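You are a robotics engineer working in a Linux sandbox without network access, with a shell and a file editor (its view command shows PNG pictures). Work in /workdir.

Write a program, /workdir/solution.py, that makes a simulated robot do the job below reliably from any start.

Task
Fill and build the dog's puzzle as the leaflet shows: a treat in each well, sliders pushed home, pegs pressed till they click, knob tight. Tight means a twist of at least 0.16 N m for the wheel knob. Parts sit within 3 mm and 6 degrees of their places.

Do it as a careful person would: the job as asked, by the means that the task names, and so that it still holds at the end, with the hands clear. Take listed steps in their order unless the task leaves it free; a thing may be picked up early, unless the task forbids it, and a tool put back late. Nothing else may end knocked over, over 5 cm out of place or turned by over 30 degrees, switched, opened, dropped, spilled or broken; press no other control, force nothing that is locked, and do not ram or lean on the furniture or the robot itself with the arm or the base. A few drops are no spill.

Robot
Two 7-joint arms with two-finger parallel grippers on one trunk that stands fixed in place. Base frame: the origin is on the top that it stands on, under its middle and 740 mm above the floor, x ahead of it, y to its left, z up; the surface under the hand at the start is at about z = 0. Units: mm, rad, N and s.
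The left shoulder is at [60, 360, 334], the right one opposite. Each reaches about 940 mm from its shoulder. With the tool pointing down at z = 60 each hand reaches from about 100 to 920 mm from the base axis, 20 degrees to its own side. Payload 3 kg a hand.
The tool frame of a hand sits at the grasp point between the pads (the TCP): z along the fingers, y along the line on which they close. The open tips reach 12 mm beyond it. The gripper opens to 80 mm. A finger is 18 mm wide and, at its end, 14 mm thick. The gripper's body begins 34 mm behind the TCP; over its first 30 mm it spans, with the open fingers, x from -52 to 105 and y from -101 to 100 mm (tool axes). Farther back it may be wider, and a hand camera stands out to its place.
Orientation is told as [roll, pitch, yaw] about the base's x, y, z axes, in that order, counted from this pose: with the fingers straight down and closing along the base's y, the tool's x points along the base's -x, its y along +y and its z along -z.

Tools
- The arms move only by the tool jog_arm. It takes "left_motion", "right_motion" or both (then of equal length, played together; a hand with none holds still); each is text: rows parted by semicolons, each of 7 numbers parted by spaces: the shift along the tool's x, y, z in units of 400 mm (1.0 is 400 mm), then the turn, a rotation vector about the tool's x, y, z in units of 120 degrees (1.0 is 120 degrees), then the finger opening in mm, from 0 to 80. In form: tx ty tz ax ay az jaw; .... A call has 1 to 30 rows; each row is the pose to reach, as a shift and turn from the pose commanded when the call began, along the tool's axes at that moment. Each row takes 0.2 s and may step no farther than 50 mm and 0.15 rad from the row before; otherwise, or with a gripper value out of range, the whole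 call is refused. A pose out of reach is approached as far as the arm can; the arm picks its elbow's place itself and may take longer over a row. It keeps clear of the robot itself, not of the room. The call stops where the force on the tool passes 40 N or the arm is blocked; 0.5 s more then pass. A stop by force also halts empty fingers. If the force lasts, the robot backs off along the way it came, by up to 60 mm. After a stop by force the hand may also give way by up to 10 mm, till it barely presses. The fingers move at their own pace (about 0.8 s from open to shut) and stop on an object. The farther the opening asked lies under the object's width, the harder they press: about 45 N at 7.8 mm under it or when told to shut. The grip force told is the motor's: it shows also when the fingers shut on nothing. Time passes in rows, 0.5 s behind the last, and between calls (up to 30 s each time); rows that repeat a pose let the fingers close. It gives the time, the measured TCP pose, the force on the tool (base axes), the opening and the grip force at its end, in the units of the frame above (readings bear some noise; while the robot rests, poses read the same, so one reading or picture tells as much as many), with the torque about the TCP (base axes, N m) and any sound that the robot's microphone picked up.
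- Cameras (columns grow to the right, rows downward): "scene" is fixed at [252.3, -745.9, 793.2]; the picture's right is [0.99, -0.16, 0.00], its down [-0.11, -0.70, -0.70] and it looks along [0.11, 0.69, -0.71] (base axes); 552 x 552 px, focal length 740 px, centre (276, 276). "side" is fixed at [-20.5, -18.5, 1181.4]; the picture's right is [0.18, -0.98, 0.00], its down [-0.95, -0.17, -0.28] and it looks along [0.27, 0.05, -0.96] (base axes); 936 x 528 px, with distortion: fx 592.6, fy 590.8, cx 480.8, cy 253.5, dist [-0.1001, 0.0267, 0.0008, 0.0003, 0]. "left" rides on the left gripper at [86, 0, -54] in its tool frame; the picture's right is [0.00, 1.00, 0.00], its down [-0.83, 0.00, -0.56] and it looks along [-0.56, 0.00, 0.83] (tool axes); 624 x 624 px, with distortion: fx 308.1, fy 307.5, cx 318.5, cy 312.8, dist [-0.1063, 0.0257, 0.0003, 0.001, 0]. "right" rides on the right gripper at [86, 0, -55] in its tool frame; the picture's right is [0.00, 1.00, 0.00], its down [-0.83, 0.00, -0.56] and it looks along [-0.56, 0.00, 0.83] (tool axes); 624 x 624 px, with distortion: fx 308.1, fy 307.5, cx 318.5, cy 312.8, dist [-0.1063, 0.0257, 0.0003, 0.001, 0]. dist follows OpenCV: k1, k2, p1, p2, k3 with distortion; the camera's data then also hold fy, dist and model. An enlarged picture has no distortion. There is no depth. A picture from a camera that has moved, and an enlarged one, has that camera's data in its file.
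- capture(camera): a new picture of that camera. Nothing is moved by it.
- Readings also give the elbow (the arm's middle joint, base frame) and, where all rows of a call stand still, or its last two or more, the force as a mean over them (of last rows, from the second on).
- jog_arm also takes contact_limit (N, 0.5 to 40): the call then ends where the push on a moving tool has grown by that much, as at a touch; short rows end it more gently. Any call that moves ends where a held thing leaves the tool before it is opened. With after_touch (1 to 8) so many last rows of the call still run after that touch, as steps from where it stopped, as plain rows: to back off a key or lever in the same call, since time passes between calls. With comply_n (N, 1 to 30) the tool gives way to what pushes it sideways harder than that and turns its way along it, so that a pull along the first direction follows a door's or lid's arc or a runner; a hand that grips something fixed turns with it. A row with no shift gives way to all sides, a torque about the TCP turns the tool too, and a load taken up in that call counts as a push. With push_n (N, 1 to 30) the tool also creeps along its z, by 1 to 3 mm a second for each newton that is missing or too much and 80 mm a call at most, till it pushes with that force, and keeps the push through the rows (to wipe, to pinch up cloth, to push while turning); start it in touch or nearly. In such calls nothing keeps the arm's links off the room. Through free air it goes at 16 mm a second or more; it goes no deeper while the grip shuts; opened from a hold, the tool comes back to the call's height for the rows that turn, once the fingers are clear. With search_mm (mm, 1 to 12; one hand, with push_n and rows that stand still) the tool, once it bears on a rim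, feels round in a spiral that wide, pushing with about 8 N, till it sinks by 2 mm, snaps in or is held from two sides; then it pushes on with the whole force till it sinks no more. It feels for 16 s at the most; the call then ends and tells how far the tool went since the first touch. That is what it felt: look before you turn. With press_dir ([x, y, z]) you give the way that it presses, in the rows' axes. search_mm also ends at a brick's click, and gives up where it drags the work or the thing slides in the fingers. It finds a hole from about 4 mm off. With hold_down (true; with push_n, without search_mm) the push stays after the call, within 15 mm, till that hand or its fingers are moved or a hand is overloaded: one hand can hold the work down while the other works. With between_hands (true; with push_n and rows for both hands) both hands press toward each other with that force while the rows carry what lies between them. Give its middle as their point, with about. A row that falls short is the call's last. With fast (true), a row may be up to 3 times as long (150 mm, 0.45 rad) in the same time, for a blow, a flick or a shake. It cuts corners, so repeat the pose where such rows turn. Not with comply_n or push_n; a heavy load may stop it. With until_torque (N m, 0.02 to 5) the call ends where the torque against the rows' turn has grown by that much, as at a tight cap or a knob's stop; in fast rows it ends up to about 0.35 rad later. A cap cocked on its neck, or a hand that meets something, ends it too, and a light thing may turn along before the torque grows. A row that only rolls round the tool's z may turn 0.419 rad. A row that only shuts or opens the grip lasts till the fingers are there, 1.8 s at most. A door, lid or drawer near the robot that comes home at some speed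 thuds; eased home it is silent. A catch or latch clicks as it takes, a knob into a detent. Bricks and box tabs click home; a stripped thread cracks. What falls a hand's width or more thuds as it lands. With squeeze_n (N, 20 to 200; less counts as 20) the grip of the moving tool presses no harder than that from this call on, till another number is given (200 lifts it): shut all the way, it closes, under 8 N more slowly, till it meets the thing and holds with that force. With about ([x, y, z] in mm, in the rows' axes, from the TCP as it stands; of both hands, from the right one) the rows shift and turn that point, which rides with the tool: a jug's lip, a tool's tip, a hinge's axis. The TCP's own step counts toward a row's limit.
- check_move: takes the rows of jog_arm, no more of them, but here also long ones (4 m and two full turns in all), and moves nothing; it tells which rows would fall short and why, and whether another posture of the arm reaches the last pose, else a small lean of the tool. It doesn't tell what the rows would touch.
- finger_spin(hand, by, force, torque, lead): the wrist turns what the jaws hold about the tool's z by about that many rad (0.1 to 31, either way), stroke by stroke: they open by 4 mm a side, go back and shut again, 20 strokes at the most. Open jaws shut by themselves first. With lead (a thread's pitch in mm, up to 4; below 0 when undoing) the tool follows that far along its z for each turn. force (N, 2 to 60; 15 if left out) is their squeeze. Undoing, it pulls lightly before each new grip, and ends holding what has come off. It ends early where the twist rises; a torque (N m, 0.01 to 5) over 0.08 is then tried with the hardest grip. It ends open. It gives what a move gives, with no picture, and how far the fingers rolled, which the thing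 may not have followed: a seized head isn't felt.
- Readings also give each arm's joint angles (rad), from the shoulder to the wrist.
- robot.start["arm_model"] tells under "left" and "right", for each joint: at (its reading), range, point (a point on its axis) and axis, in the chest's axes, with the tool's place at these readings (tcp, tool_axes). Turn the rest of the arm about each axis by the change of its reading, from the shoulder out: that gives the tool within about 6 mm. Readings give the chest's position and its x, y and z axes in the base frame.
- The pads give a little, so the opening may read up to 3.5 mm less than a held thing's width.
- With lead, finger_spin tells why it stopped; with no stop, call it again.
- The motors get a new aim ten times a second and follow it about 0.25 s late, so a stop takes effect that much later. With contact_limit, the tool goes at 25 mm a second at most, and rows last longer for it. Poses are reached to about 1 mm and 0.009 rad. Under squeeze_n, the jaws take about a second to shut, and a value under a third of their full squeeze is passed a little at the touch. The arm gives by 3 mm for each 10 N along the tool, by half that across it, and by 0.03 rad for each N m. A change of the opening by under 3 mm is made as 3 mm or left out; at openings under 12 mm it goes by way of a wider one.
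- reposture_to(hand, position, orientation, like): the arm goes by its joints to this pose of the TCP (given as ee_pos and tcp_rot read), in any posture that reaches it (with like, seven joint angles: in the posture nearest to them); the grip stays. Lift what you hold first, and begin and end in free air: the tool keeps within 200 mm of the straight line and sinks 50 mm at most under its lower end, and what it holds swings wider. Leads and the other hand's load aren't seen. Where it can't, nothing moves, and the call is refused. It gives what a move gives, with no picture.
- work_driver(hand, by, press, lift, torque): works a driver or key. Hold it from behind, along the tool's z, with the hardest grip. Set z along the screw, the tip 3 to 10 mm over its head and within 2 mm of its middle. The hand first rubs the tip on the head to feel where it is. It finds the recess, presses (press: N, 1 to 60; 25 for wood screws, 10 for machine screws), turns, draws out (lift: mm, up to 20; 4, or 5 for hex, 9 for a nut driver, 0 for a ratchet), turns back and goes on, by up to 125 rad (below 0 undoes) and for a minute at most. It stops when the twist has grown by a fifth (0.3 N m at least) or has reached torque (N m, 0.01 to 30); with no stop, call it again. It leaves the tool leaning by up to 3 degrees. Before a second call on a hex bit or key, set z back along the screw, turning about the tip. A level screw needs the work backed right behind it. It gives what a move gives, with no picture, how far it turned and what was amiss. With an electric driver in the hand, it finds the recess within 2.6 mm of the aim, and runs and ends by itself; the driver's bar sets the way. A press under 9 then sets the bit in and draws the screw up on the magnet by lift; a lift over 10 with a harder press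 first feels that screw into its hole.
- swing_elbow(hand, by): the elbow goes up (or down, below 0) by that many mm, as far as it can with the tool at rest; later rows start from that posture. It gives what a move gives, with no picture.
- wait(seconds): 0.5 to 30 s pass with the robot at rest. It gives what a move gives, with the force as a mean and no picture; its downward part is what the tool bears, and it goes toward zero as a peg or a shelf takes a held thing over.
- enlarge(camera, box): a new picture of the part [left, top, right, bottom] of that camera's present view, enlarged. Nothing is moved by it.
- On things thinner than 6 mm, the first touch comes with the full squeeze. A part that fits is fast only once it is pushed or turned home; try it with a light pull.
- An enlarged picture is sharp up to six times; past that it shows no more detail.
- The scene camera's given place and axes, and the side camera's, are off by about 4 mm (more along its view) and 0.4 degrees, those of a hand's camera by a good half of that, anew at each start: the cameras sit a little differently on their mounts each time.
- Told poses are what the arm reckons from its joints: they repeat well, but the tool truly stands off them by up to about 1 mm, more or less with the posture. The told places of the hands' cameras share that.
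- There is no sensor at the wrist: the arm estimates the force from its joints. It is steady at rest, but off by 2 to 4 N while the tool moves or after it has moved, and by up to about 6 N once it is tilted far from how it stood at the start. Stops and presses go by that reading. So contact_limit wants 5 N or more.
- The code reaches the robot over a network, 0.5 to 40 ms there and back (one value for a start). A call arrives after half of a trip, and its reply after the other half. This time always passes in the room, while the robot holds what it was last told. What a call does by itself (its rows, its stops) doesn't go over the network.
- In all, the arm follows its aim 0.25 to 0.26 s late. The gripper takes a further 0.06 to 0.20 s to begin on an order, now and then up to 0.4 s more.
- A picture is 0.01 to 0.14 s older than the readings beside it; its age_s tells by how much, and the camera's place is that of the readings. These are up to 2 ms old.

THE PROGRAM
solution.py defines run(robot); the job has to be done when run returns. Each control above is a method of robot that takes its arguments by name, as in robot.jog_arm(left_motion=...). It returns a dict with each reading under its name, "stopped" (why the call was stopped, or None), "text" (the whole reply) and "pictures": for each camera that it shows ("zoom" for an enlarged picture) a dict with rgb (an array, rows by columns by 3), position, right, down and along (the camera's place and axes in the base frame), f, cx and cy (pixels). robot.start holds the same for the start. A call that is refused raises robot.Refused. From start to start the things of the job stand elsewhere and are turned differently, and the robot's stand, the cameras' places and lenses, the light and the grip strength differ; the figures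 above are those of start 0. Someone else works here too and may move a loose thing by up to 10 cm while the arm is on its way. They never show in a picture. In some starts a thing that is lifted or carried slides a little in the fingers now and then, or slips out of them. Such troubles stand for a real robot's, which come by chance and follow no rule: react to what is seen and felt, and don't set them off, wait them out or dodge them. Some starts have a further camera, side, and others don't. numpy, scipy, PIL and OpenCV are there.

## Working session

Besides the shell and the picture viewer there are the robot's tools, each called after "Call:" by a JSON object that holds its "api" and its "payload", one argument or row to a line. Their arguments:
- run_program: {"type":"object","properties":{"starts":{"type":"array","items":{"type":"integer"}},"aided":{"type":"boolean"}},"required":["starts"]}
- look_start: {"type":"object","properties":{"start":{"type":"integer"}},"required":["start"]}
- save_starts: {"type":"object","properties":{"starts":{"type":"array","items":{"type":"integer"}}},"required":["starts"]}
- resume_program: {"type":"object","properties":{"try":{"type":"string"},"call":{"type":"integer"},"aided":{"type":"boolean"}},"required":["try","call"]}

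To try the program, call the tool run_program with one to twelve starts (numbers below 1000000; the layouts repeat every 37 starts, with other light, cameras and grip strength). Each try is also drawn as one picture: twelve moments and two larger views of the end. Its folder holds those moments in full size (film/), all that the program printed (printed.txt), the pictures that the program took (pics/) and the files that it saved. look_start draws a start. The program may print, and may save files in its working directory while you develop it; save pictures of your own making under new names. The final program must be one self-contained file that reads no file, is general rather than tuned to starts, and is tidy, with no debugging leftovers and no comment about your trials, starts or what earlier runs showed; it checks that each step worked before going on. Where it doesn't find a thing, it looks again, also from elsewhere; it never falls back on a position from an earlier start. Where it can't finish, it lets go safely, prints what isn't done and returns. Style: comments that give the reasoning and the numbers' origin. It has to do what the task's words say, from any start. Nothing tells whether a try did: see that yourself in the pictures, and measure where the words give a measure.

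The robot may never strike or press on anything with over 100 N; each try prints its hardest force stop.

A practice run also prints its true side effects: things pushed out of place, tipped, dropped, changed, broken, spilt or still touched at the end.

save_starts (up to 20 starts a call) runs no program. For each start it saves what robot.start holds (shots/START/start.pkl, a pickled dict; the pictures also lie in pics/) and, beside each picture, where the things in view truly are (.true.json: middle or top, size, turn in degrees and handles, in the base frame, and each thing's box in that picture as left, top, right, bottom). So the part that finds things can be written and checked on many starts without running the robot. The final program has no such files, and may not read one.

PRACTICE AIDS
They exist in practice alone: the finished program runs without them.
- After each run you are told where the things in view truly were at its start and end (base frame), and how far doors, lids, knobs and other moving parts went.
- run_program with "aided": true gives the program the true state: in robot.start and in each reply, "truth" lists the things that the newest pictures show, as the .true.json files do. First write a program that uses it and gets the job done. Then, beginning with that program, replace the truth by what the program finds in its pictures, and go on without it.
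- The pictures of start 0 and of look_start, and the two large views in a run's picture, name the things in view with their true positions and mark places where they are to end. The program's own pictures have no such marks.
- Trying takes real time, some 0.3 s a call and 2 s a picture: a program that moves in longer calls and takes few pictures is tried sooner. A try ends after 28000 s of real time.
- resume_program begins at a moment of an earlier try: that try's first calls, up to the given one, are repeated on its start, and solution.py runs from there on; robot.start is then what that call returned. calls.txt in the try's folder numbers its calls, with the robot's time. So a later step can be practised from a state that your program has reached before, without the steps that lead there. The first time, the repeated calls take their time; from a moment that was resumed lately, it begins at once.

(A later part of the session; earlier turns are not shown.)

```bash
cd /workdir; ls; wc -l src/*; cat dev/build.sh; cat src/a_head.py src/b_motion.py
```

```text
__pycache__
dev
pics
runs
shots
solution.py
src
src_bak_0030
start0
tmp
    89 src/a_head.py
   273 src/b_motion.py
   143 src/c_shapes.py
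   273 src/d_view.py
    69 src/e_colour.py
   231 src/f_find.py
   239 src/g_scene.py
   436 src/h_plan.py
   401 src/i_worker.py
   421 src/j_job.py
  2575 total
#!/bin/bash
# build.sh [extra files]: with arguments a development build, without the final one
cd /workdir; cat src/[a-z]_*.py "$@" > solution.py; python3 -m py_compile solution.py && awk 'length>100{print FILENAME": "FNR": "length}' src/*.py
"""Fills and builds the dog's treat puzzle in the order of its leaflet.

Units are mm, rad, N and s. Things are found with the two hand cameras only, since the fixed
cameras stand too far off for fits of a millimetre and the side camera may be missing.
"""
import contextlib
import math
import re
from collections import Counter
from dataclasses import dataclass, replace

import cv2
import numpy as np
from scipy import ndimage
from scipy.spatial.transform import Rotation

UP = np.array([0.0, 0.0, 1.0])


class Trouble(Exception):
    """A step did not go as planned; the caller looks again and tries anew."""


class Impasse(Trouble):
    """No stance is left that an arm reaches from its present posture."""


class Misfit(Trouble):
    """A hand holds its load in a way that won't do; it has to be set down and taken again."""


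# ---------------------------------------------------------------------------------------------
# Small geometry
# ---------------------------------------------------------------------------------------------

FINGERS_DOWN = np.diag([-1.0, 1.0, -1.0])  # the tool's axes at roll = pitch = yaw = 0


def turn(rotvec):
    return Rotation.from_rotvec(rotvec).as_matrix()


def rotvec_of(matrix):
    return Rotation.from_matrix(matrix).as_rotvec()


def angle_between(axes, other):
    return np.linalg.norm(rotvec_of(axes.T @ other))


def turn_z(angle):
    c, s = math.cos(angle), math.sin(angle)
    return np.array([[c, -s, 0.0], [s, c, 0.0], [0.0, 0.0, 1.0]])


def attitude(yaw, lean=0.0):
    """Tool axes with the closing line level. A lean above 0 raises the camera's side."""
    c, s = math.cos(lean), math.sin(lean)
    return turn_z(yaw) @ np.array([[c, 0.0, s], [0.0, 1.0, 0.0], [-s, 0.0, c]]) @ FINGERS_DOWN


def yaw_and_lean(axes):
    yaw = math.atan2(-axes[0, 1], axes[1, 1])
    along = turn_z(-yaw) @ axes[:, 2]
    return yaw, math.atan2(-along[0], -along[2])


def wrap(angle, period=2 * math.pi):
    return (angle + period / 2) % period - period / 2


def unit(vector):
    return np.asarray(vector, float) / np.linalg.norm(vector)


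def level(angle):
    """The level direction at this angle from the base's x."""
    return np.array([math.cos(angle), math.sin(angle), 0.0])


def heading(vector):
    return math.atan2(vector[1], vector[0])


def apart(a, b):
    """Distance as seen from above."""
    return math.hypot(a[0] - b[0], a[1] - b[1])


# ---------------------------------------------------------------------------------------------
# The arms
# ---------------------------------------------------------------------------------------------

WRIST = 207.0  # from the TCP back to the wrist, by the arm model
OUT_OF_REACH = "out of reach"


class Chain:
    """One arm's kinematics, from robot.start["arm_model"], for many poses at a time."""

    def __init__(self, model, chest):
        self.at = np.array(model["at"])
        self.limits = np.array(model["range"])
        self.points = np.array(model["point"]) + chest
        self.axes = np.array([unit(axis) for axis in model["axis"]])
        self.tcp = np.array(model["tcp"]) + chest
        self.tool = Rotation.from_matrix(np.array(model["tool_axes"]).T).as_matrix()
        self.shoulder = self.points[1]
        self.sense = np.sign(self.axes[0, 2])  # the two arms count their roll joints oppositely

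    def forward(self, joints):
        """TCP, tool axes, and a point on and the direction of each joint's axis."""
        count = len(joints)
        spin, shift = np.tile(np.eye(3), (count, 1, 1)), np.zeros((count, 3))
        points, axes = np.zeros((count, 7, 3)), np.zeros((count, 7, 3))
        for i in range(7):
            points[:, i] = spin @ self.points[i] + shift
            axes[:, i] = spin @ self.axes[i]
            spin = spin @ turn(np.outer(joints[:, i] - self.at[i], self.axes[i]))
            shift = points[:, i] - spin @ self.points[i]
        return spin @ self.tcp + shift, spin @ self.tool, points, axes

    def solve(self, positions, axes):
        """Elbow-up joints for these poses, and how far they stay from the limits (rad).

        The third joint is held at 0, which keeps the elbow at its highest. A pose that is
        not reached gets a margin of -1.
        """
        positions, axes = np.reshape(positions, (-1, 3)), np.reshape(axes, (-1, 3, 3))
        wrists = positions - WRIST * axes[:, :, 2]
        bearing = np.arctan2(wrists[:, 1] - self.shoulder[1], wrists[:, 0] - self.shoulder[0])
        yaws = np.arctan2(-axes[:, 0, 1], axes[:, 1, 1])
        middle = self.limits[6].mean()
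        joints = np.tile([0.0, 0.2, 0.0, 2.2, 0.0, 0.8, 0.0], (len(positions), 1))
        joints[:, 0] = self.sense * bearing
        joints[:, 6] = wrap(self.sense * (bearing - yaws) - middle) + middle
        free = [0, 1, 3, 4, 5, 6]
        for _ in range(14):
            tcp, tool, points, lines = self.forward(joints)
            miss = np.hstack([(positions - tcp) / 300, rotvec_of(axes @ tool.transpose(0, 2, 1))])
            jacobian = np.concatenate([np.cross(lines, tcp[:, None] - points) / 300, lines], 2)
            jacobian = jacobian[:, free]
            normal = jacobian @ jacobian.transpose(0, 2, 1) + 1e-3 * np.eye(6)
            step = np.linalg.solve(normal, jacobian @ miss[:, :, None])[:, :, 0]
            joints[:, free] += step / np.maximum(1, np.abs(step).max(1) / 0.5)[:, None]
        margin = np.minimum(joints - self.limits[:, 0], self.limits[:, 1] - joints).min(1)
        # An elbow under 0.55 rad is close to stretched (0.47), where the arm turns sluggish.
        margin = np.minimum(margin, joints[:, 3] - 0.55)
        return joints, np.where(np.linalg.norm(miss, axis=1) < 0.004, margin, -1.0)

    def strain(self, joints):
        """How likely the robot is to balk at these postures: 0 for easy ones, about 1 for bad.

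        The bounds are where check_move begins to object: the wrist close to the mast or to the
        other arm's shoulder, bent across the forearm, or rolled far round while it reaches over
        to the other side, where the robot swings the elbow into the mast to spare the last joint.
        """
        tcp, _, points, _ = self.forward(joints)
        arm = np.stack([points[:, [3, 5]].mean(1), points[:, 5], points[:, 6], tcp], 1)[..., :2]
        mast = np.linalg.norm(arm, axis=2).min(1)
        other = np.linalg.norm(arm[:, 1:3] - self.shoulder[:2] * [1, -1], axis=2).min(1)
        across = np.interp(joints[:, 0], (0.3, 0.8), (0, 1))
        return (np.interp(mast, (60, 130), (1, 0)) + np.interp(other, (195, 245), (1, 0))
                + np.interp(abs(joints[:, 4]), (1.0, 2.0), (0, 0.6))
                + np.interp(joints[:, 6], (-2.6, -1.9), (1, 0)) * across)


class Arm:
    """Moves one hand to poses in the base frame and keeps track of what it was told."""

    def __init__(self, link, name):
        self.link, self.name = link, name
        start = link.robot.start
        self.chain = Chain(start["arm_model"][name], np.array(start["chest position"]))
        self.jaw = float(np.clip(self.gap, 0, 80))
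        self.aim, self.aim_axes = self.position, self.axes
        self.unsure = False

    def read(self, key):
        return self.link.readings[f"{self.name}_{key}"]

    @property
    def position(self):
        return np.array(self.read("ee_pos"), float)

    @property
    def axes(self):
        return Rotation.from_euler("xyz", self.read("tcp_rot")).as_matrix() @ FINGERS_DOWN

    @property
    def gap(self):
        return self.read("finger_gap")

    @property
    def force(self):
        return np.array(self.read("contact_force"), float)

    @property
    def joints(self):
        return np.array(self.read("joint angles"), float)

    @property
    def twist(self):
        """How far the shoulder or the wrist is turned out of the posture that plans assume."""
        return max(abs(self.joints[2]), abs(self.joints[4]) - 0.8)

    def rows(self, poses):
        """The poses as text. check_move needs the turns to run on past half a turn, unwrapped."""
        lines, last = [], np.zeros(3)
        for position, axes, jaw in poses:
            shift = self.aim_axes.T @ (position - self.aim) / 400
            swing = rotvec_of(self.aim_axes.T @ axes)
            if np.linalg.norm(swing - last) > math.pi:
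                swing -= 2 * math.pi * unit(swing)
            last = swing
            row = (*shift, *swing / math.radians(120), jaw)
            lines.append(" ".join(f"{value:.6f}" for value in row))
        return {f"{self.name}_motion": "; ".join(lines)}

    def track(self, share=1.0):
        """Rows count from the commanded pose, which isn't told: estimate it from readings."""
        self.aim = self.aim + share * (self.position - self.aim)
        self.aim_axes = turn(share * rotvec_of(self.axes @ self.aim_axes.T)) @ self.aim_axes

    def call(self, tool, **arguments):
        """A tool that moves this hand by itself."""
        reply = self.link.call(tool, hand=self.name, **arguments)
        self.track()
        self.unsure = True
        return reply

    def play(self, poses, touching=False, **options):
        """Runs the poses as rows. The reply's "stopped" also tells if the arm fell short."""
        for first in range(0, len(poses), 30):
            part = poses[first:first + 30]
            reply = dict(self.link.call("jog_arm", **self.rows(part), **options))
            self.aim, self.aim_axes, self.jaw = part[-1]
            missed = (np.linalg.norm(self.position - self.aim) > 1.5
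                      or angle_between(self.axes, self.aim_axes) > 0.03)
            if missed and OUT_OF_REACH in reply["text"]:
                reply["stopped"] = reply["stopped"] or OUT_OF_REACH
            if reply["stopped"] or "push_n" in options or "comply_n" in options:
                self.track()
                self.unsure = True
            elif not touching:
                # In free air a reading scatters by about 0.4 mm round the commanded pose.
                strayed = np.linalg.norm(self.position - self.aim) > 1.2
                self.track(1.0 if self.unsure or strayed else 0.3)
                self.unsure = False
            if reply["stopped"]:
                break
        return reply

    def straight(self, position=None, axes=None, jaw=None, step=40.0, swing=0.14):
        """Poses along a straight line from the aim, in steps of at most step and swing."""
        position = self.aim if position is None else np.asarray(position, float)
        spin = np.zeros(3) if axes is None else rotvec_of(axes @ self.aim_axes.T)
        jaw = self.jaw if jaw is None else jaw
        shift = position - self.aim
        count = max(1, math.ceil(max(np.linalg.norm(shift) / step, np.linalg.norm(spin) / swing)))
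        return [(self.aim + shift * k / count, turn(spin * k / count) @ self.aim_axes, jaw)
                for k in range(1, count + 1)]

    def go(self, position=None, axes=None, jaw=None, step=40.0, hold=0, **options):
        poses = self.straight(position, axes, jaw, step)
        return self.play(poses + poses[-1:] * hold, **options)

    def polar(self, position, axes, joints):
        """A pose as the wrist's radius and bearing from the shoulder, height, roll and lean."""
        yaw, lean = yaw_and_lean(axes)
        away = position - WRIST * axes[:, 2] - self.chain.shoulder
        roll = -self.chain.sense * joints[6]  # roughly; it tells which way round the wrist is
        return np.array([math.hypot(away[0], away[1]), heading(away), position[2],
                         roll + wrap(yaw - heading(away) - roll), lean])

    def pose_at(self, polar):
        radius, bearing, height, roll, lean = polar
        axes = attitude(bearing + roll, lean)
        position = self.chain.shoulder + radius * level(bearing) + WRIST * axes[:, 2]
        position[2] = height
        return position, axes

    def corners(self, goal, height, inset):
        """The corners of a way to the goal: up, round the shoulder at this height, and down.

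        Going round the shoulder keeps the wrist within its turn and the elbow from folding
        shut, which it does with the wrist nearer than about 320 mm. The inset (rad) swings the
        corners forward, away from the mast, and stands the tool upright between them.
        """
        ends = [self.polar(self.aim, self.aim_axes, self.joints),
                self.polar(goal.middle, goal.axes, self.chain.solve(goal.middle, goal.axes)[0][0])]
        vias = [end.copy() for end in ends if height]
        for via in vias:
            via[0], via[2] = np.clip(via[0], 340, 770), max(via[2], height)
            if inset:
                via[1], via[4] = via[1] - np.clip(via[1], -inset, inset), 0
        return [ends[0], *vias, ends[1]]

    def route(self, corners, pace):
        """Poses through the corners; pace is the share of the longest fast rows."""
        poses = []
        if abs(self.aim_axes[2, 1]) > 0.03:  # the corners have the closing line level
            poses = [pose[:2] for pose in self.straight(*self.pose_at(corners[0]))]
        for a, b in zip(corners, corners[1:]):
            change = b - a
            angle = math.hypot(change[1] + change[3], change[4])
            swing = WRIST * math.hypot((change[1] + change[3]) * max(abs(a[4]), abs(b[4])),
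                                       change[4])
            length = math.hypot(change[0], change[1] * max(a[0], b[0]), change[2]) + swing
            count = math.ceil(max(length / 150, angle / 0.45) / pace - 0.02)
            poses += [self.pose_at(a + change * k / count) for k in range(1, count + 1)]
        return poses or [self.pose_at(corners[-1])]

    def falls_short(self, poses):
        """Whether check_move, which also knows the robot's own body, objects to these poses."""
        picks = np.unique(np.linspace(0, len(poses) - 1, 30).astype(int))
        reply = self.link.robot.check_move(**self.rows([poses[k] for k in picks]))
        return "fall short" in reply["text"]

    def raise_elbow(self):
        """The elbow drifts sideways over many moves; it is put back up before it gets far."""
        joints, margin = self.chain.solve(self.position, self.axes)
        if margin[0] > 0.03:
            elbows = self.chain.forward(np.array([joints[0], self.joints]))[2][:, 3]
            if np.linalg.norm(elbows[0] - elbows[1]) > 110:
                self.call("swing_elbow", by=float(elbows[0][2] - elbows[1][2]))

    def untwist(self):
        """Goes by the joints into the elbow-up posture, high over the table and straight ahead.

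        The robot refuses to change its posture by much at once, so this takes small steps:
        first up, then round, then the wrist. The upper arm keeps a slant, as its roll can't be
        steered while it stands upright. Steps that would sweep low over the table are left out.
        """
        slant = math.copysign(0.35, self.joints[1])
        home = np.array([0, slant, 0, 1.5, 0, math.pi - 1.5 - slant, 0])
        for group, floor in (([1, 3], self.position[2] - 20), ([0, 2], 300), ([4, 5, 6], 300)):
            start, goal = self.joints, self.joints
            goal[group] = home[group]
            steps = np.linspace(start, goal, math.ceil(abs(goal - start).max() / 0.4) + 1)[1:]
            for joints, position, axes in zip(steps, *self.chain.forward(steps)[:2]):
                orientation = Rotation.from_matrix(axes @ FINGERS_DOWN).as_euler("xyz")
                with contextlib.suppress(self.link.robot.Refused):  # the next step may get through
                    if position[2] > min(floor, 300) and self.call(
                            "reposture_to", position=position.tolist(),
                            orientation=orientation.tolist(), like=joints.tolist())["stopped"]:
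                        raise Trouble(f"the {self.name} arm met something while it untwisted")


class Link:
    """The robot, with its latest readings."""

    def __init__(self, robot):
        self.robot = robot
        self.readings = dict(robot.start)

    def call(self, tool, **arguments):
        reply = getattr(self.robot, tool)(**arguments)
        self.readings.update(reply)
        return reply
```

```bash
cd /workdir; cat src/h_plan.py
```

```text
# ---------------------------------------------------------------------------------------------
# The hand, and choosing how it takes and puts a thing
# ---------------------------------------------------------------------------------------------

def spread(low, high):
    """Values 6 mm apart at most, so that not even the post slips between a hand's points."""
    return np.linspace(low, high, math.ceil((high - low) / 6) + 1)


# Points on the gripper (tool axes), from its stated span and the heights at which it meets the
# table when leaning: palm, flanks, the box on its back, the camera with its stem, the wrist.
HAND_BODY = np.vstack([
    box(spread(-22, 22), spread(-101, 101), (-34,)),
    box((-28, 28), spread(-101, 101), (-48,)),
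    box((-32, 32), spread(-101, 101)[::2], (-64, -100)),
    box(spread(-52, -32), spread(-50, 50), (-48,)),
    box((-52,), spread(-50, 50)[::2], (-64, -100)),
    box(spread(34, 70), (-9, 0, 9), (-68,)),
    *(box((x,), spread(-21, 21), (z,)) for x, z in
      ((73, -68), (79, -64), (85, -60), (91, -56), (98, -52), (105, -62), (112, -75))),
    *(circle(0, 0, z, radius)[0] for z, radius in ((-130, 55), (-180, 62), (-240, 62))),
])


def finger_points(width, opening):
    """Points all over where the fingers pass between this width and this opening."""
    ys = spread(width / 2, opening / 2 + 14)
    side = np.vstack([box(spread(-9, 9), ys, (12,)), box((-9, 9), ys, (6, 0, -9)),
                      *(box(spread(-11, 11), ys + out, (z,)) for z, out in ((-16, 7), (-25, 12)))])
    return np.vstack([side, side * [1, -1, 1]])


class Hand(Arm):
    """An arm with its camera and what it holds."""

    def __init__(self, link, name):
        super().__init__(link, name)
        self.side = np.sign(self.chain.shoulder[1])
        self.seat = self.wood = None  # the camera's place on the tool, and its tone for the table
        self.load = None  # a Thing in the tool's frame
        self.width = 0.0  # of the load, where it is gripped
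        self.parked = False

    @property
    def tool(self):
        return Pose(self.position, self.axes)

    @property
    def carried(self):
        return self.load.carried_by(self.tool)

    @property
    def eye(self):
        return self.tool.to_base(self.seat)

    def covers(self):
        return self.carried.bodies() if self.load else []

    def play(self, poses, touching=False, **options):
        reply = super().play(poses, touching, **options)
        if self.load and (self.gap < 5 or "left the tool" in reply["text"]):
            name, self.load = self.load.kind.name, None
            raise Trouble(f"the {name} slipped out of the fingers")
        return reply

    def spin(self, angle, torque):
        """Turns the knob along its thread. Gives the angle turned, and whether it got stiff."""
        reply = self.call("finger_spin", by=angle, force=15, torque=torque,
                          lead=math.copysign(KNOB_PITCH, angle))
        self.jaw = min(80, self.gap)
        rolled = re.search(r"fingers rolled: (-?[\d.]+)", reply["text"])
        return float(rolled[1]) if rolled else 0.0, "twist" in (reply["stopped"] or "")

    def developed(self, picture):
        view = View(picture, self.tool, self.gap, self.seat)
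        view.labels = label_materials(view, self.wood)
        return view

    def look(self, gauge=False):
        """A picture. One of the table, with the fingers wide open, can also gauge the camera."""
        picture = self.link.call("capture", camera=self.name)["pictures"][self.name]
        self.track()  # what is seen counts from the measured pose, and so must the next move
        if gauge:
            self.seat = camera_seat(View(picture, self.tool, self.gap))
            self.wood = wood_tone(View(picture, self.tool, self.gap, self.seat))
        return self.developed(picture)

    def zoom(self, view, point, shape):
        """An enlarged picture round a point of a view just taken, with room for a shape."""
        size = min(view.free.shape)
        reach = np.linalg.norm(shape.hull, axis=1).max() + 18
        half = int(np.clip(reach * view.scale(point), size / 12, size / 2))  # sharp up to 6 times
        u, v = np.clip(view.project(point), half, size - half).astype(int).tolist()
        reply = self.link.call("enlarge", camera=self.name,
                               box=[u - half, v - half, u + half, v + half])
        return self.developed(reply["pictures"]["zoom"])


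MARGINS = (2, 4, 8, 15)  # sideways room round the hand; things are located to about 1 mm
MARGIN_COSTS = np.array([1.5, 0.6, 0.2, 0.0])[:, None]


class Relief:
    """The height of whatever stands at each millimetre of the table, widened by each margin."""

    def __init__(self, bodies):
        heights = np.zeros([int(count * CELL) for count in MAP.shape[:2]], np.uint8)
        for body in sorted(bodies, key=lambda body: body[:, 2].max()):
            outline = cv2.convexHull(np.rint(body[:, 1::-1] - CORNER[::-1]).astype(np.int32))
            cv2.fillConvexPoly(heights, outline, min(math.ceil(body[:, 2].max() - 0.1), 255))
        self.maps = []
        for growth in np.diff([0, *MARGINS]):
            disc = cv2.getStructuringElement(cv2.MORPH_ELLIPSE, (2 * int(growth) + 1,) * 2)
            heights = cv2.dilate(heights, disc)
            self.maps.append(heights)

    def lowest(self, positions, axes, points):
        """For each margin and tool pose, the TCP height at which these points would touch."""
        offsets = np.einsum("nij,mj->inm", axes, points, optimize=True)
        rows, columns = (np.clip(offsets[k] + positions[:, k, None] - CORNER[k] + 0.5, 0, size - 1)
                         .astype(np.int32) for k, size in enumerate(self.maps[0].shape))
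        return np.array([(heights[rows, columns] - offsets[2]).max(1) for heights in self.maps])

    def hides(self, places, eyes):
        """For each place, whether something tall stands between it and its eye."""
        sights = np.linspace(places, eyes, 9)[2:].reshape(-1, 3)
        heights = self.lowest(sights, np.zeros((len(sights), 3, 3)), np.zeros((1, 3)))[1]
        return (heights > sights[:, 2]).reshape(-1, len(places)).any(0)


@dataclass
class Stance:
    """A hand's pose at the work. It comes down to it from a height, where it has a first look."""
    hand: Hand
    tool: Pose
    hover: float
    width: float
    roll: float  # the last joint's angle
    cost: float
    slanting: bool = False  # whether it comes in along its fingers, and not straight down
    onward: tuple = ()  # poses that the hand has to reach from there

    @property
    def way_out(self):
        """The hand's shift for each millimetre that it rises."""
        return self.tool.axes[:, 2] / self.tool.axes[2, 2] if self.slanting else UP

    def at(self, height):
        return self.tool.middle + (height - self.tool.middle[2]) * self.way_out

    @property
    def above(self):
        return Pose(self.at(self.hover), self.tool.axes)

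    @property
    def effort(self):
        """A small charge for the time to get there, which also keeps a plan from wavering."""
        turned = abs(self.roll - self.hand.joints[6])
        return 0.5 if self.hand.parked else 0.1 * turned + 0.15 * (not self.is_near())

    def is_near(self):
        """Whether the hand is above it already, within 15 mm and 0.15 rad."""
        return (apart(self.hand.position, self.above.middle) < 15
                and abs(self.hand.position[2] - self.hover) < 30
                and angle_between(self.hand.axes, self.tool.axes) < 0.15)


def handiest(stances):
    return min(stances, key=lambda stance: stance.cost + stance.effort, default=None)


@dataclass
class Goal:
    """Where a thing is to be let go."""
    foot: np.ndarray
    yaw: float = None  # None for any
    tilt: float = 0.0
    heading: float = None  # of the axis of a thing that lies; None for any
    slack: float = 0.5  # how much higher it may be let go
    slop: float = 0.0  # how far askew (rad) it may be let go
    give: float = 0.06  # how much more, should it have turned in the fingers
    leans: tuple = (-0.9, 1.1)
    either_end: bool = False  # whether it may also stand on its head


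@dataclass
class Plan:
    """How a thing is taken, for its goal or for a stopover."""
    cost: float
    grip: Stance
    stop: Goal = None
    square: bool = True  # whether the pads meet it squarely, at a width that is known


APPROACH, RELEASE = 10.0, 7.0  # how much wider than the thing the fingers stand open
YAWS = np.radians(np.arange(0, 360, 15))
# Past these leans the camera or the box on the gripper's back would touch the table first.
GRIP_LEANS = np.radians([0, 15, 30, 42, 50, 55, -15, -28])


class Planner:
    """Weighs the ways to move one thing: with room, little lean and joints off their limits."""

    def __init__(self, scene, hands, refused, without):
        self.scene, self.hands, self.refused = scene, hands, refused
        self.bodies = scene.bodies(without)
        self.relief = Relief(self.bodies)

    def lowest(self, positions, axes, fingers):
        """For each margin and tool pose, the lowest TCP height that leaves the hand clear."""
        return np.maximum(
            self.relief.lowest(positions, axes, fingers) + 1.4,
            self.relief.lowest(positions, axes, HAND_BODY) + 2 + np.array(MARGINS)[:, None] / 4)

    def stances(self, hand, positions, axes, width, opening, slack, load=None, slanting=False):
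        """Stances for the tool poses that work, each raised by up to its slack; else None."""
        positions, axes = np.array(positions, float), np.array(axes)
        ways = axes[:, :, 2] / axes[:, 2:, 2] if slanting else UP + 0 * positions
        lowest = np.max([self.lowest(positions + up * ways, axes, finger_points(width, opening))
                         - up for up in (range(0, 61, 6) if slanting else [0])], 0)
        rises = np.maximum(0, lowest - positions[:, 2])
        costs = np.where(rises <= slack, MARGIN_COSTS + 0.1 * rises, np.inf)
        positions[:, 2] += np.take_along_axis(rises, costs.argmin(0)[None], 0)[0]
        # From 60 mm up the work lies in the middle of the picture, clear of the fingers.
        hovers = np.maximum(positions[:, 2] + 60, np.minimum(lowest[2], 120) + 15)
        if load:
            hanging = self.relief.lowest(positions, axes, np.vstack(load.bodies())[::4])
            hovers = np.maximum(hovers, hanging[-1] + 15)
        above = positions + (hovers - positions[:, 2])[:, None] * ways
        costs += 2 * self.relief.hides(positions, above + axes @ hand.seat)
        found = [None] * len(positions)
        chosen = np.flatnonzero(np.isfinite(costs.min(0)))
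        if len(chosen):
            joints, margins = hand.chain.solve(np.vstack([positions[chosen], above[chosen]]),
                                               np.tile(axes[chosen], (2, 1, 1)))
            strains = hand.chain.strain(joints).reshape(2, -1).max(0)
            margins = margins.reshape(2, -1).min(0)
            for k, roll, margin, strain in zip(chosen, joints[:, 6], margins, strains):
                tool = Pose(positions[k], axes[k])
                if margin > 0.06 and not self.was_refused(hand, tool, slanting):
                    cost = (costs[:, k].min() + abs(yaw_and_lean(axes[k])[1])
                            + 4 * max(0, 0.3 - margin) + 1.5 * strain)
                    found[k] = Stance(hand, tool, hovers[k], width, roll, cost, slanting)
        return found

    def was_refused(self, hand, tool, slanting):
        """Like stances share a refusal. Slanting ones are the last resort, so each gets a try."""
        distance, angle = (3, 0.1) if slanting else (25, 0.3)
        return any(old.hand is hand and old.slanting == slanting
                   and apart(old.tool.middle, tool.middle) < distance
                   and np.trace(old.tool.axes.T @ tool.axes) > 1 + 2 * math.cos(angle)
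                   for old in self.refused)

    def grips(self, thing):
        """All ways to grip a thing square to its axis, the best first."""
        kind, pose = thing.kind, thing.pose
        axis, height = pose.axes[:, 2], kind.grip
        if len(kind.widths) > 1:
            lines = [([heading(line)], width) for line, width in zip(pose.axes.T, kind.widths)
                     if abs(line[2]) < 0.1]
        else:
            upright = abs(axis[2]) > 0.99
            lines = [(YAWS[:12] if upright else [heading(np.cross(UP, axis))], kind.widths[0])]
        if axis[2] < -0.9:  # on its head
            axis, height = -axis, min(height, 14)
        contact = pose.middle + (height - kind.shape.height / 2) * axis
        found = []
        for headings, width in lines:
            axes = np.array([attitude(line + quarter, lean) for line in headings
                             for quarter in (-math.pi / 2, math.pi / 2) for lean in GRIP_LEANS])
            # The pads bear 6 mm from their tips. Where a corner would reach farther towards
            # the thing's foot, onto a disc or a shoulder, the grip moves up by as much.
            reach = -6 * axes[:, :, 2] @ axis + 9 * abs(axes[:, :, 0] @ axis)
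            positions = contact - 6 * axes[:, :, 2] + np.maximum(0, reach - 6)[:, None] * axis
            tips = positions[:, 2] + 12 * axes[:, 2, 2] - 9 * abs(axes[:, 2, 0])
            slack = np.maximum(0, contact[2] - 3 - tips)
            for hand in self.hands:
                found += filter(None, self.stances(hand, positions, axes, width, width + APPROACH,
                                                   slack))
        for stance in found:
            stance.cost += stance.effort
        return sorted(found, key=lambda stance: stance.cost)

    def puts(self, hand, load, width, goal, eased=False):
        """All ways to let go of a load at the goal. The hand's lean sets the load's tilt.

        Grips are chosen by the strict terms, so the eased ones leave room for how they turn out.
        """
        axis = load.pose.axes[:, 2]
        slant = math.atan2(-axis[0], -axis[2])  # from upright, with the fingers straight down
        give, leans = goal.give * eased, np.array(goal.leans) * (1 + 0.1 * eased)
        tilts = (0, math.pi) if goal.either_end else (goal.tilt, -goal.tilt)
        ways = {(wrap(tilt - slant), np.clip(wrap(tilt - slant) + askew, *leans))
                for tilt in tilts for askew in (0, -give, give)}
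        found = []
        for wanted, lean in sorted(ways):
            if abs(wanted - lean) > goal.slop + give + 1e-6:
                continue
            yaws = YAWS
            if goal.yaw is not None:
                own = heading(attitude(0, lean) @ load.pose.axes[:, 0])
                yaws = goal.yaw - own + np.arange(0, 6.2, load.kind.period)
            elif goal.heading is not None:
                yaws = [goal.heading - heading(attitude(0, lean) @ axis)]
            axes = [attitude(yaw, lean) for yaw in yaws]
            positions = [load.kind.resting(goal.foot, tool @ load.pose.axes, goal.foot[2]).middle
                         - tool @ load.pose.middle for tool in axes]
            for stance in filter(None, self.stances(hand, positions, axes, width, width + RELEASE,
                                                    goal.slack + eased, load)):
                stance.cost += 3 * abs(wanted - lean)
                found.append(stance)
        return found

    def pairs(self, thing, grips, goal, every=False):
        """Grips and puts that go together, as (cost, grip, put, load), the best first."""
        found, known, bound = [], {}, math.inf
        for grip in grips:
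            if grip.cost > bound and not every:
                break
            load = Thing(thing.kind, thing.pose.seen_from(grip.tool))
            key = (grip.hand.name, *load.pose.middle.round(), *load.pose.axes[:, 2].round(2),
                   *(load.pose.axes[:, 0].round(2) if thing.kind.period else ()))
            if key not in known:
                known[key] = self.puts(grip.hand, load, grip.width, goal)
            for put in known[key]:
                found.append((grip.cost + put.cost + 0.05 * abs(put.roll - grip.roll), grip, put,
                              load))
                bound = min(bound, found[-1][0])
        return sorted(found, key=lambda pair: pair[0])

    def spots(self, kind, near):
        """Free places on the table to put a thing down between two grips, the best first."""
        heights = self.relief.maps[0][::int(CELL), ::int(CELL)]
        room, headroom = (CELL * ndimage.distance_transform_edt(free) for free in
                          ((heights == 0) & (self.scene.table > 0), heights < 45))
        room -= kind.shape.radius
        costs = np.linalg.norm(MAP - near * [1, 1, 0], axis=2) - 5 * np.minimum(room, 80)
        costs -= 5 * np.minimum(headroom, 130)  # the gripper's body has to fit, any way round
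        for hand in self.hands:  # both hands should reach it, fingers down
            radius = np.linalg.norm((MAP - hand.chain.shoulder)[..., :2], axis=2)
            costs += 3 * np.maximum(0, abs(radius - 550) - 190)
        costs += 3 * np.maximum(0, 250 - MAP[..., 0])  # nearer in, the mast cramps the arms
        costs[(room < 25) | (MAP[..., 0] < 150)] = np.inf
        for _ in range(12):
            if np.isinf(costs.min()):
                return
            place = MAP[np.unravel_index(costs.argmin(), costs.shape)]
            yield place
            costs[np.linalg.norm(MAP - place, axis=2) < 70] = np.inf

    def stopovers(self, kind, tilt, near):
        """Goals on the table: upright, where the kind stands safely, or lying if it lies now."""
        for place in self.spots(kind, near):
            goal = Goal(place + 0.5 * UP, slack=3, give=0.1, leans=(-0.5, 0.9))
            if kind.name != "peg":
                # A cone tips back onto its foot from 40 degrees, the flatter parts from over 50.
                yield replace(goal, slop=0.4 if kind.shape is CONE else 0.6)
            if kind.name == "peg" or (tilt > 1.3 and kind.lying):
                yield replace(goal, tilt=kind.lying, slop=0.25, leans=(-0.5, 0.95))

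    def plan(self, thing, goal, direct_only=False):
        """The best plan to bring a thing to the goal, or None.

        Where no grip serves both ends, the thing is first put down where one does, turned as
        needed and within reach of the other hand.
        """
        grips = self.grips(thing)
        direct = self.pairs(thing, grips, goal)
        best = Plan(*direct[0][:2]) if direct else None
        if direct_only or not grips or (best and best.cost < 3.5):
            return best
        kind, nearer, tried = thing.kind, None, 0
        for stop in self.stopovers(kind, thing.pose.tilt, (thing.pose.middle + goal.foot) / 2):
            headings = set()
            for cost, grip, put, load in self.pairs(thing, grips, stop, every=stop.tilt > 0):
                axes = put.tool.axes @ load.pose.axes
                direction = round(heading(axes[:, 2]) / 0.26) if stop.tilt else 0
                if direction in headings or (best and cost + 1.5 > best.cost):
                    continue
                headings.add(direction)
                axes = axes if stop.tilt else turn_z(heading(axes[:, 0]))
                onward = self.plan(Thing(kind, kind.resting(stop.foot, axes, 0)), goal, True)
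                aimed = replace(stop, heading=heading(axes[:, 2])) if stop.tilt else stop
                if onward and (not best or cost + onward.cost + 1.5 < best.cost):
                    best = Plan(cost + onward.cost + 1.5, grip, aimed)
                elif not nearer and stop.tilt < thing.pose.tilt - 0.5:
                    nearer = Plan(cost, grip, aimed)  # a thing on its head takes two stopovers
            tried += bool(best)
            if tried >= 2:
                break
        return best or nearer

    def pinches(self, thing, slanting):
        """All ways to pinch a thing, square to it or not, the best first."""
        # A tall part that stands is taken by its top 14 mm, any other 3 mm off the floor.
        tips = max(thing.foot + 3, thing.top - 14 if thing.pose.tilt < 0.3 else 0)
        middle = np.array([*thing.pose.middle[:2], tips])
        hull = np.vstack(thing.bodies()) - middle
        hull = hull[(hull[:, 2] > -1.5) & (hull[:, 2] < 25)]  # what the pads can meet
        # The pads are 18 mm wide, so upright ones still hold when set 5 mm to one side.
        leans, asides = np.r_[GRIP_LEANS, 0, 0], np.r_[0 * GRIP_LEANS, -5, 5]
        if slanting:  # only the tips come over it, which keeps the hand clear of the robot
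            leans = np.repeat(GRIP_LEANS[[3, 5, 7]], 2)
            asides = np.sign(leans) * np.tile((5, 10), 3)
        heights = 12 * np.cos(leans) + 9 * abs(np.sin(leans))  # of the TCP, over the tips
        found = []
        for yaw in YAWS + (thing.pose.yaw if thing.kind.period else heading(thing.pose.axes[:, 2])):
            along, across = (hull @ turn_z(yaw)).T[:2]
            # The pinch is safest where the two pads first touch at points that face each other.
            one, other = (along[abs(across - end) < 0.7] for end in (across.min(), across.max()))
            skew = max(0, one.min() - other.max(), other.min() - one.max())
            width = np.ptp(across)
            offsets = np.column_stack([asides, 0 * asides + across.min() + width / 2, heights])
            for hand in self.hands if width + APPROACH <= 80 else ():
                stances = self.stances(hand, middle + offsets @ turn_z(-yaw),
                                       [attitude(yaw, lean) for lean in leans], width,
                                       width + APPROACH, np.where(leans, 3, 1), slanting=slanting)
                found += [replace(stance, cost=stance.cost + stance.effort + charge)
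                          for stance, charge in zip(stances, skew / 8 + abs(asides) / 15) if stance]
        return sorted(found, key=lambda stance: stance.cost)

    def rescue(self, thing):
        """The plan to pinch a hemmed-in thing and set it down in the open, or None."""
        grips = self.pinches(thing, slanting=False)
        if not grips:  # the robot itself keeps the hand off the plate, which it may now go under
            self.relief = Relief([body for body in self.bodies if body is not MAST_PLATE])
            grips = self.pinches(thing, slanting=True)
        for place in self.spots(thing.kind, thing.pose.middle):
            for grip in grips[:10]:
                lean = yaw_and_lean(grip.tool.axes)[1]
                stop = Goal(place + 0.5 * UP, slack=3, slop=math.pi, leans=(lean, lean))
                for cost, *_ in self.pairs(thing, [grip], stop):
                    return Plan(cost, grip, stop, square=False)
        return None
```

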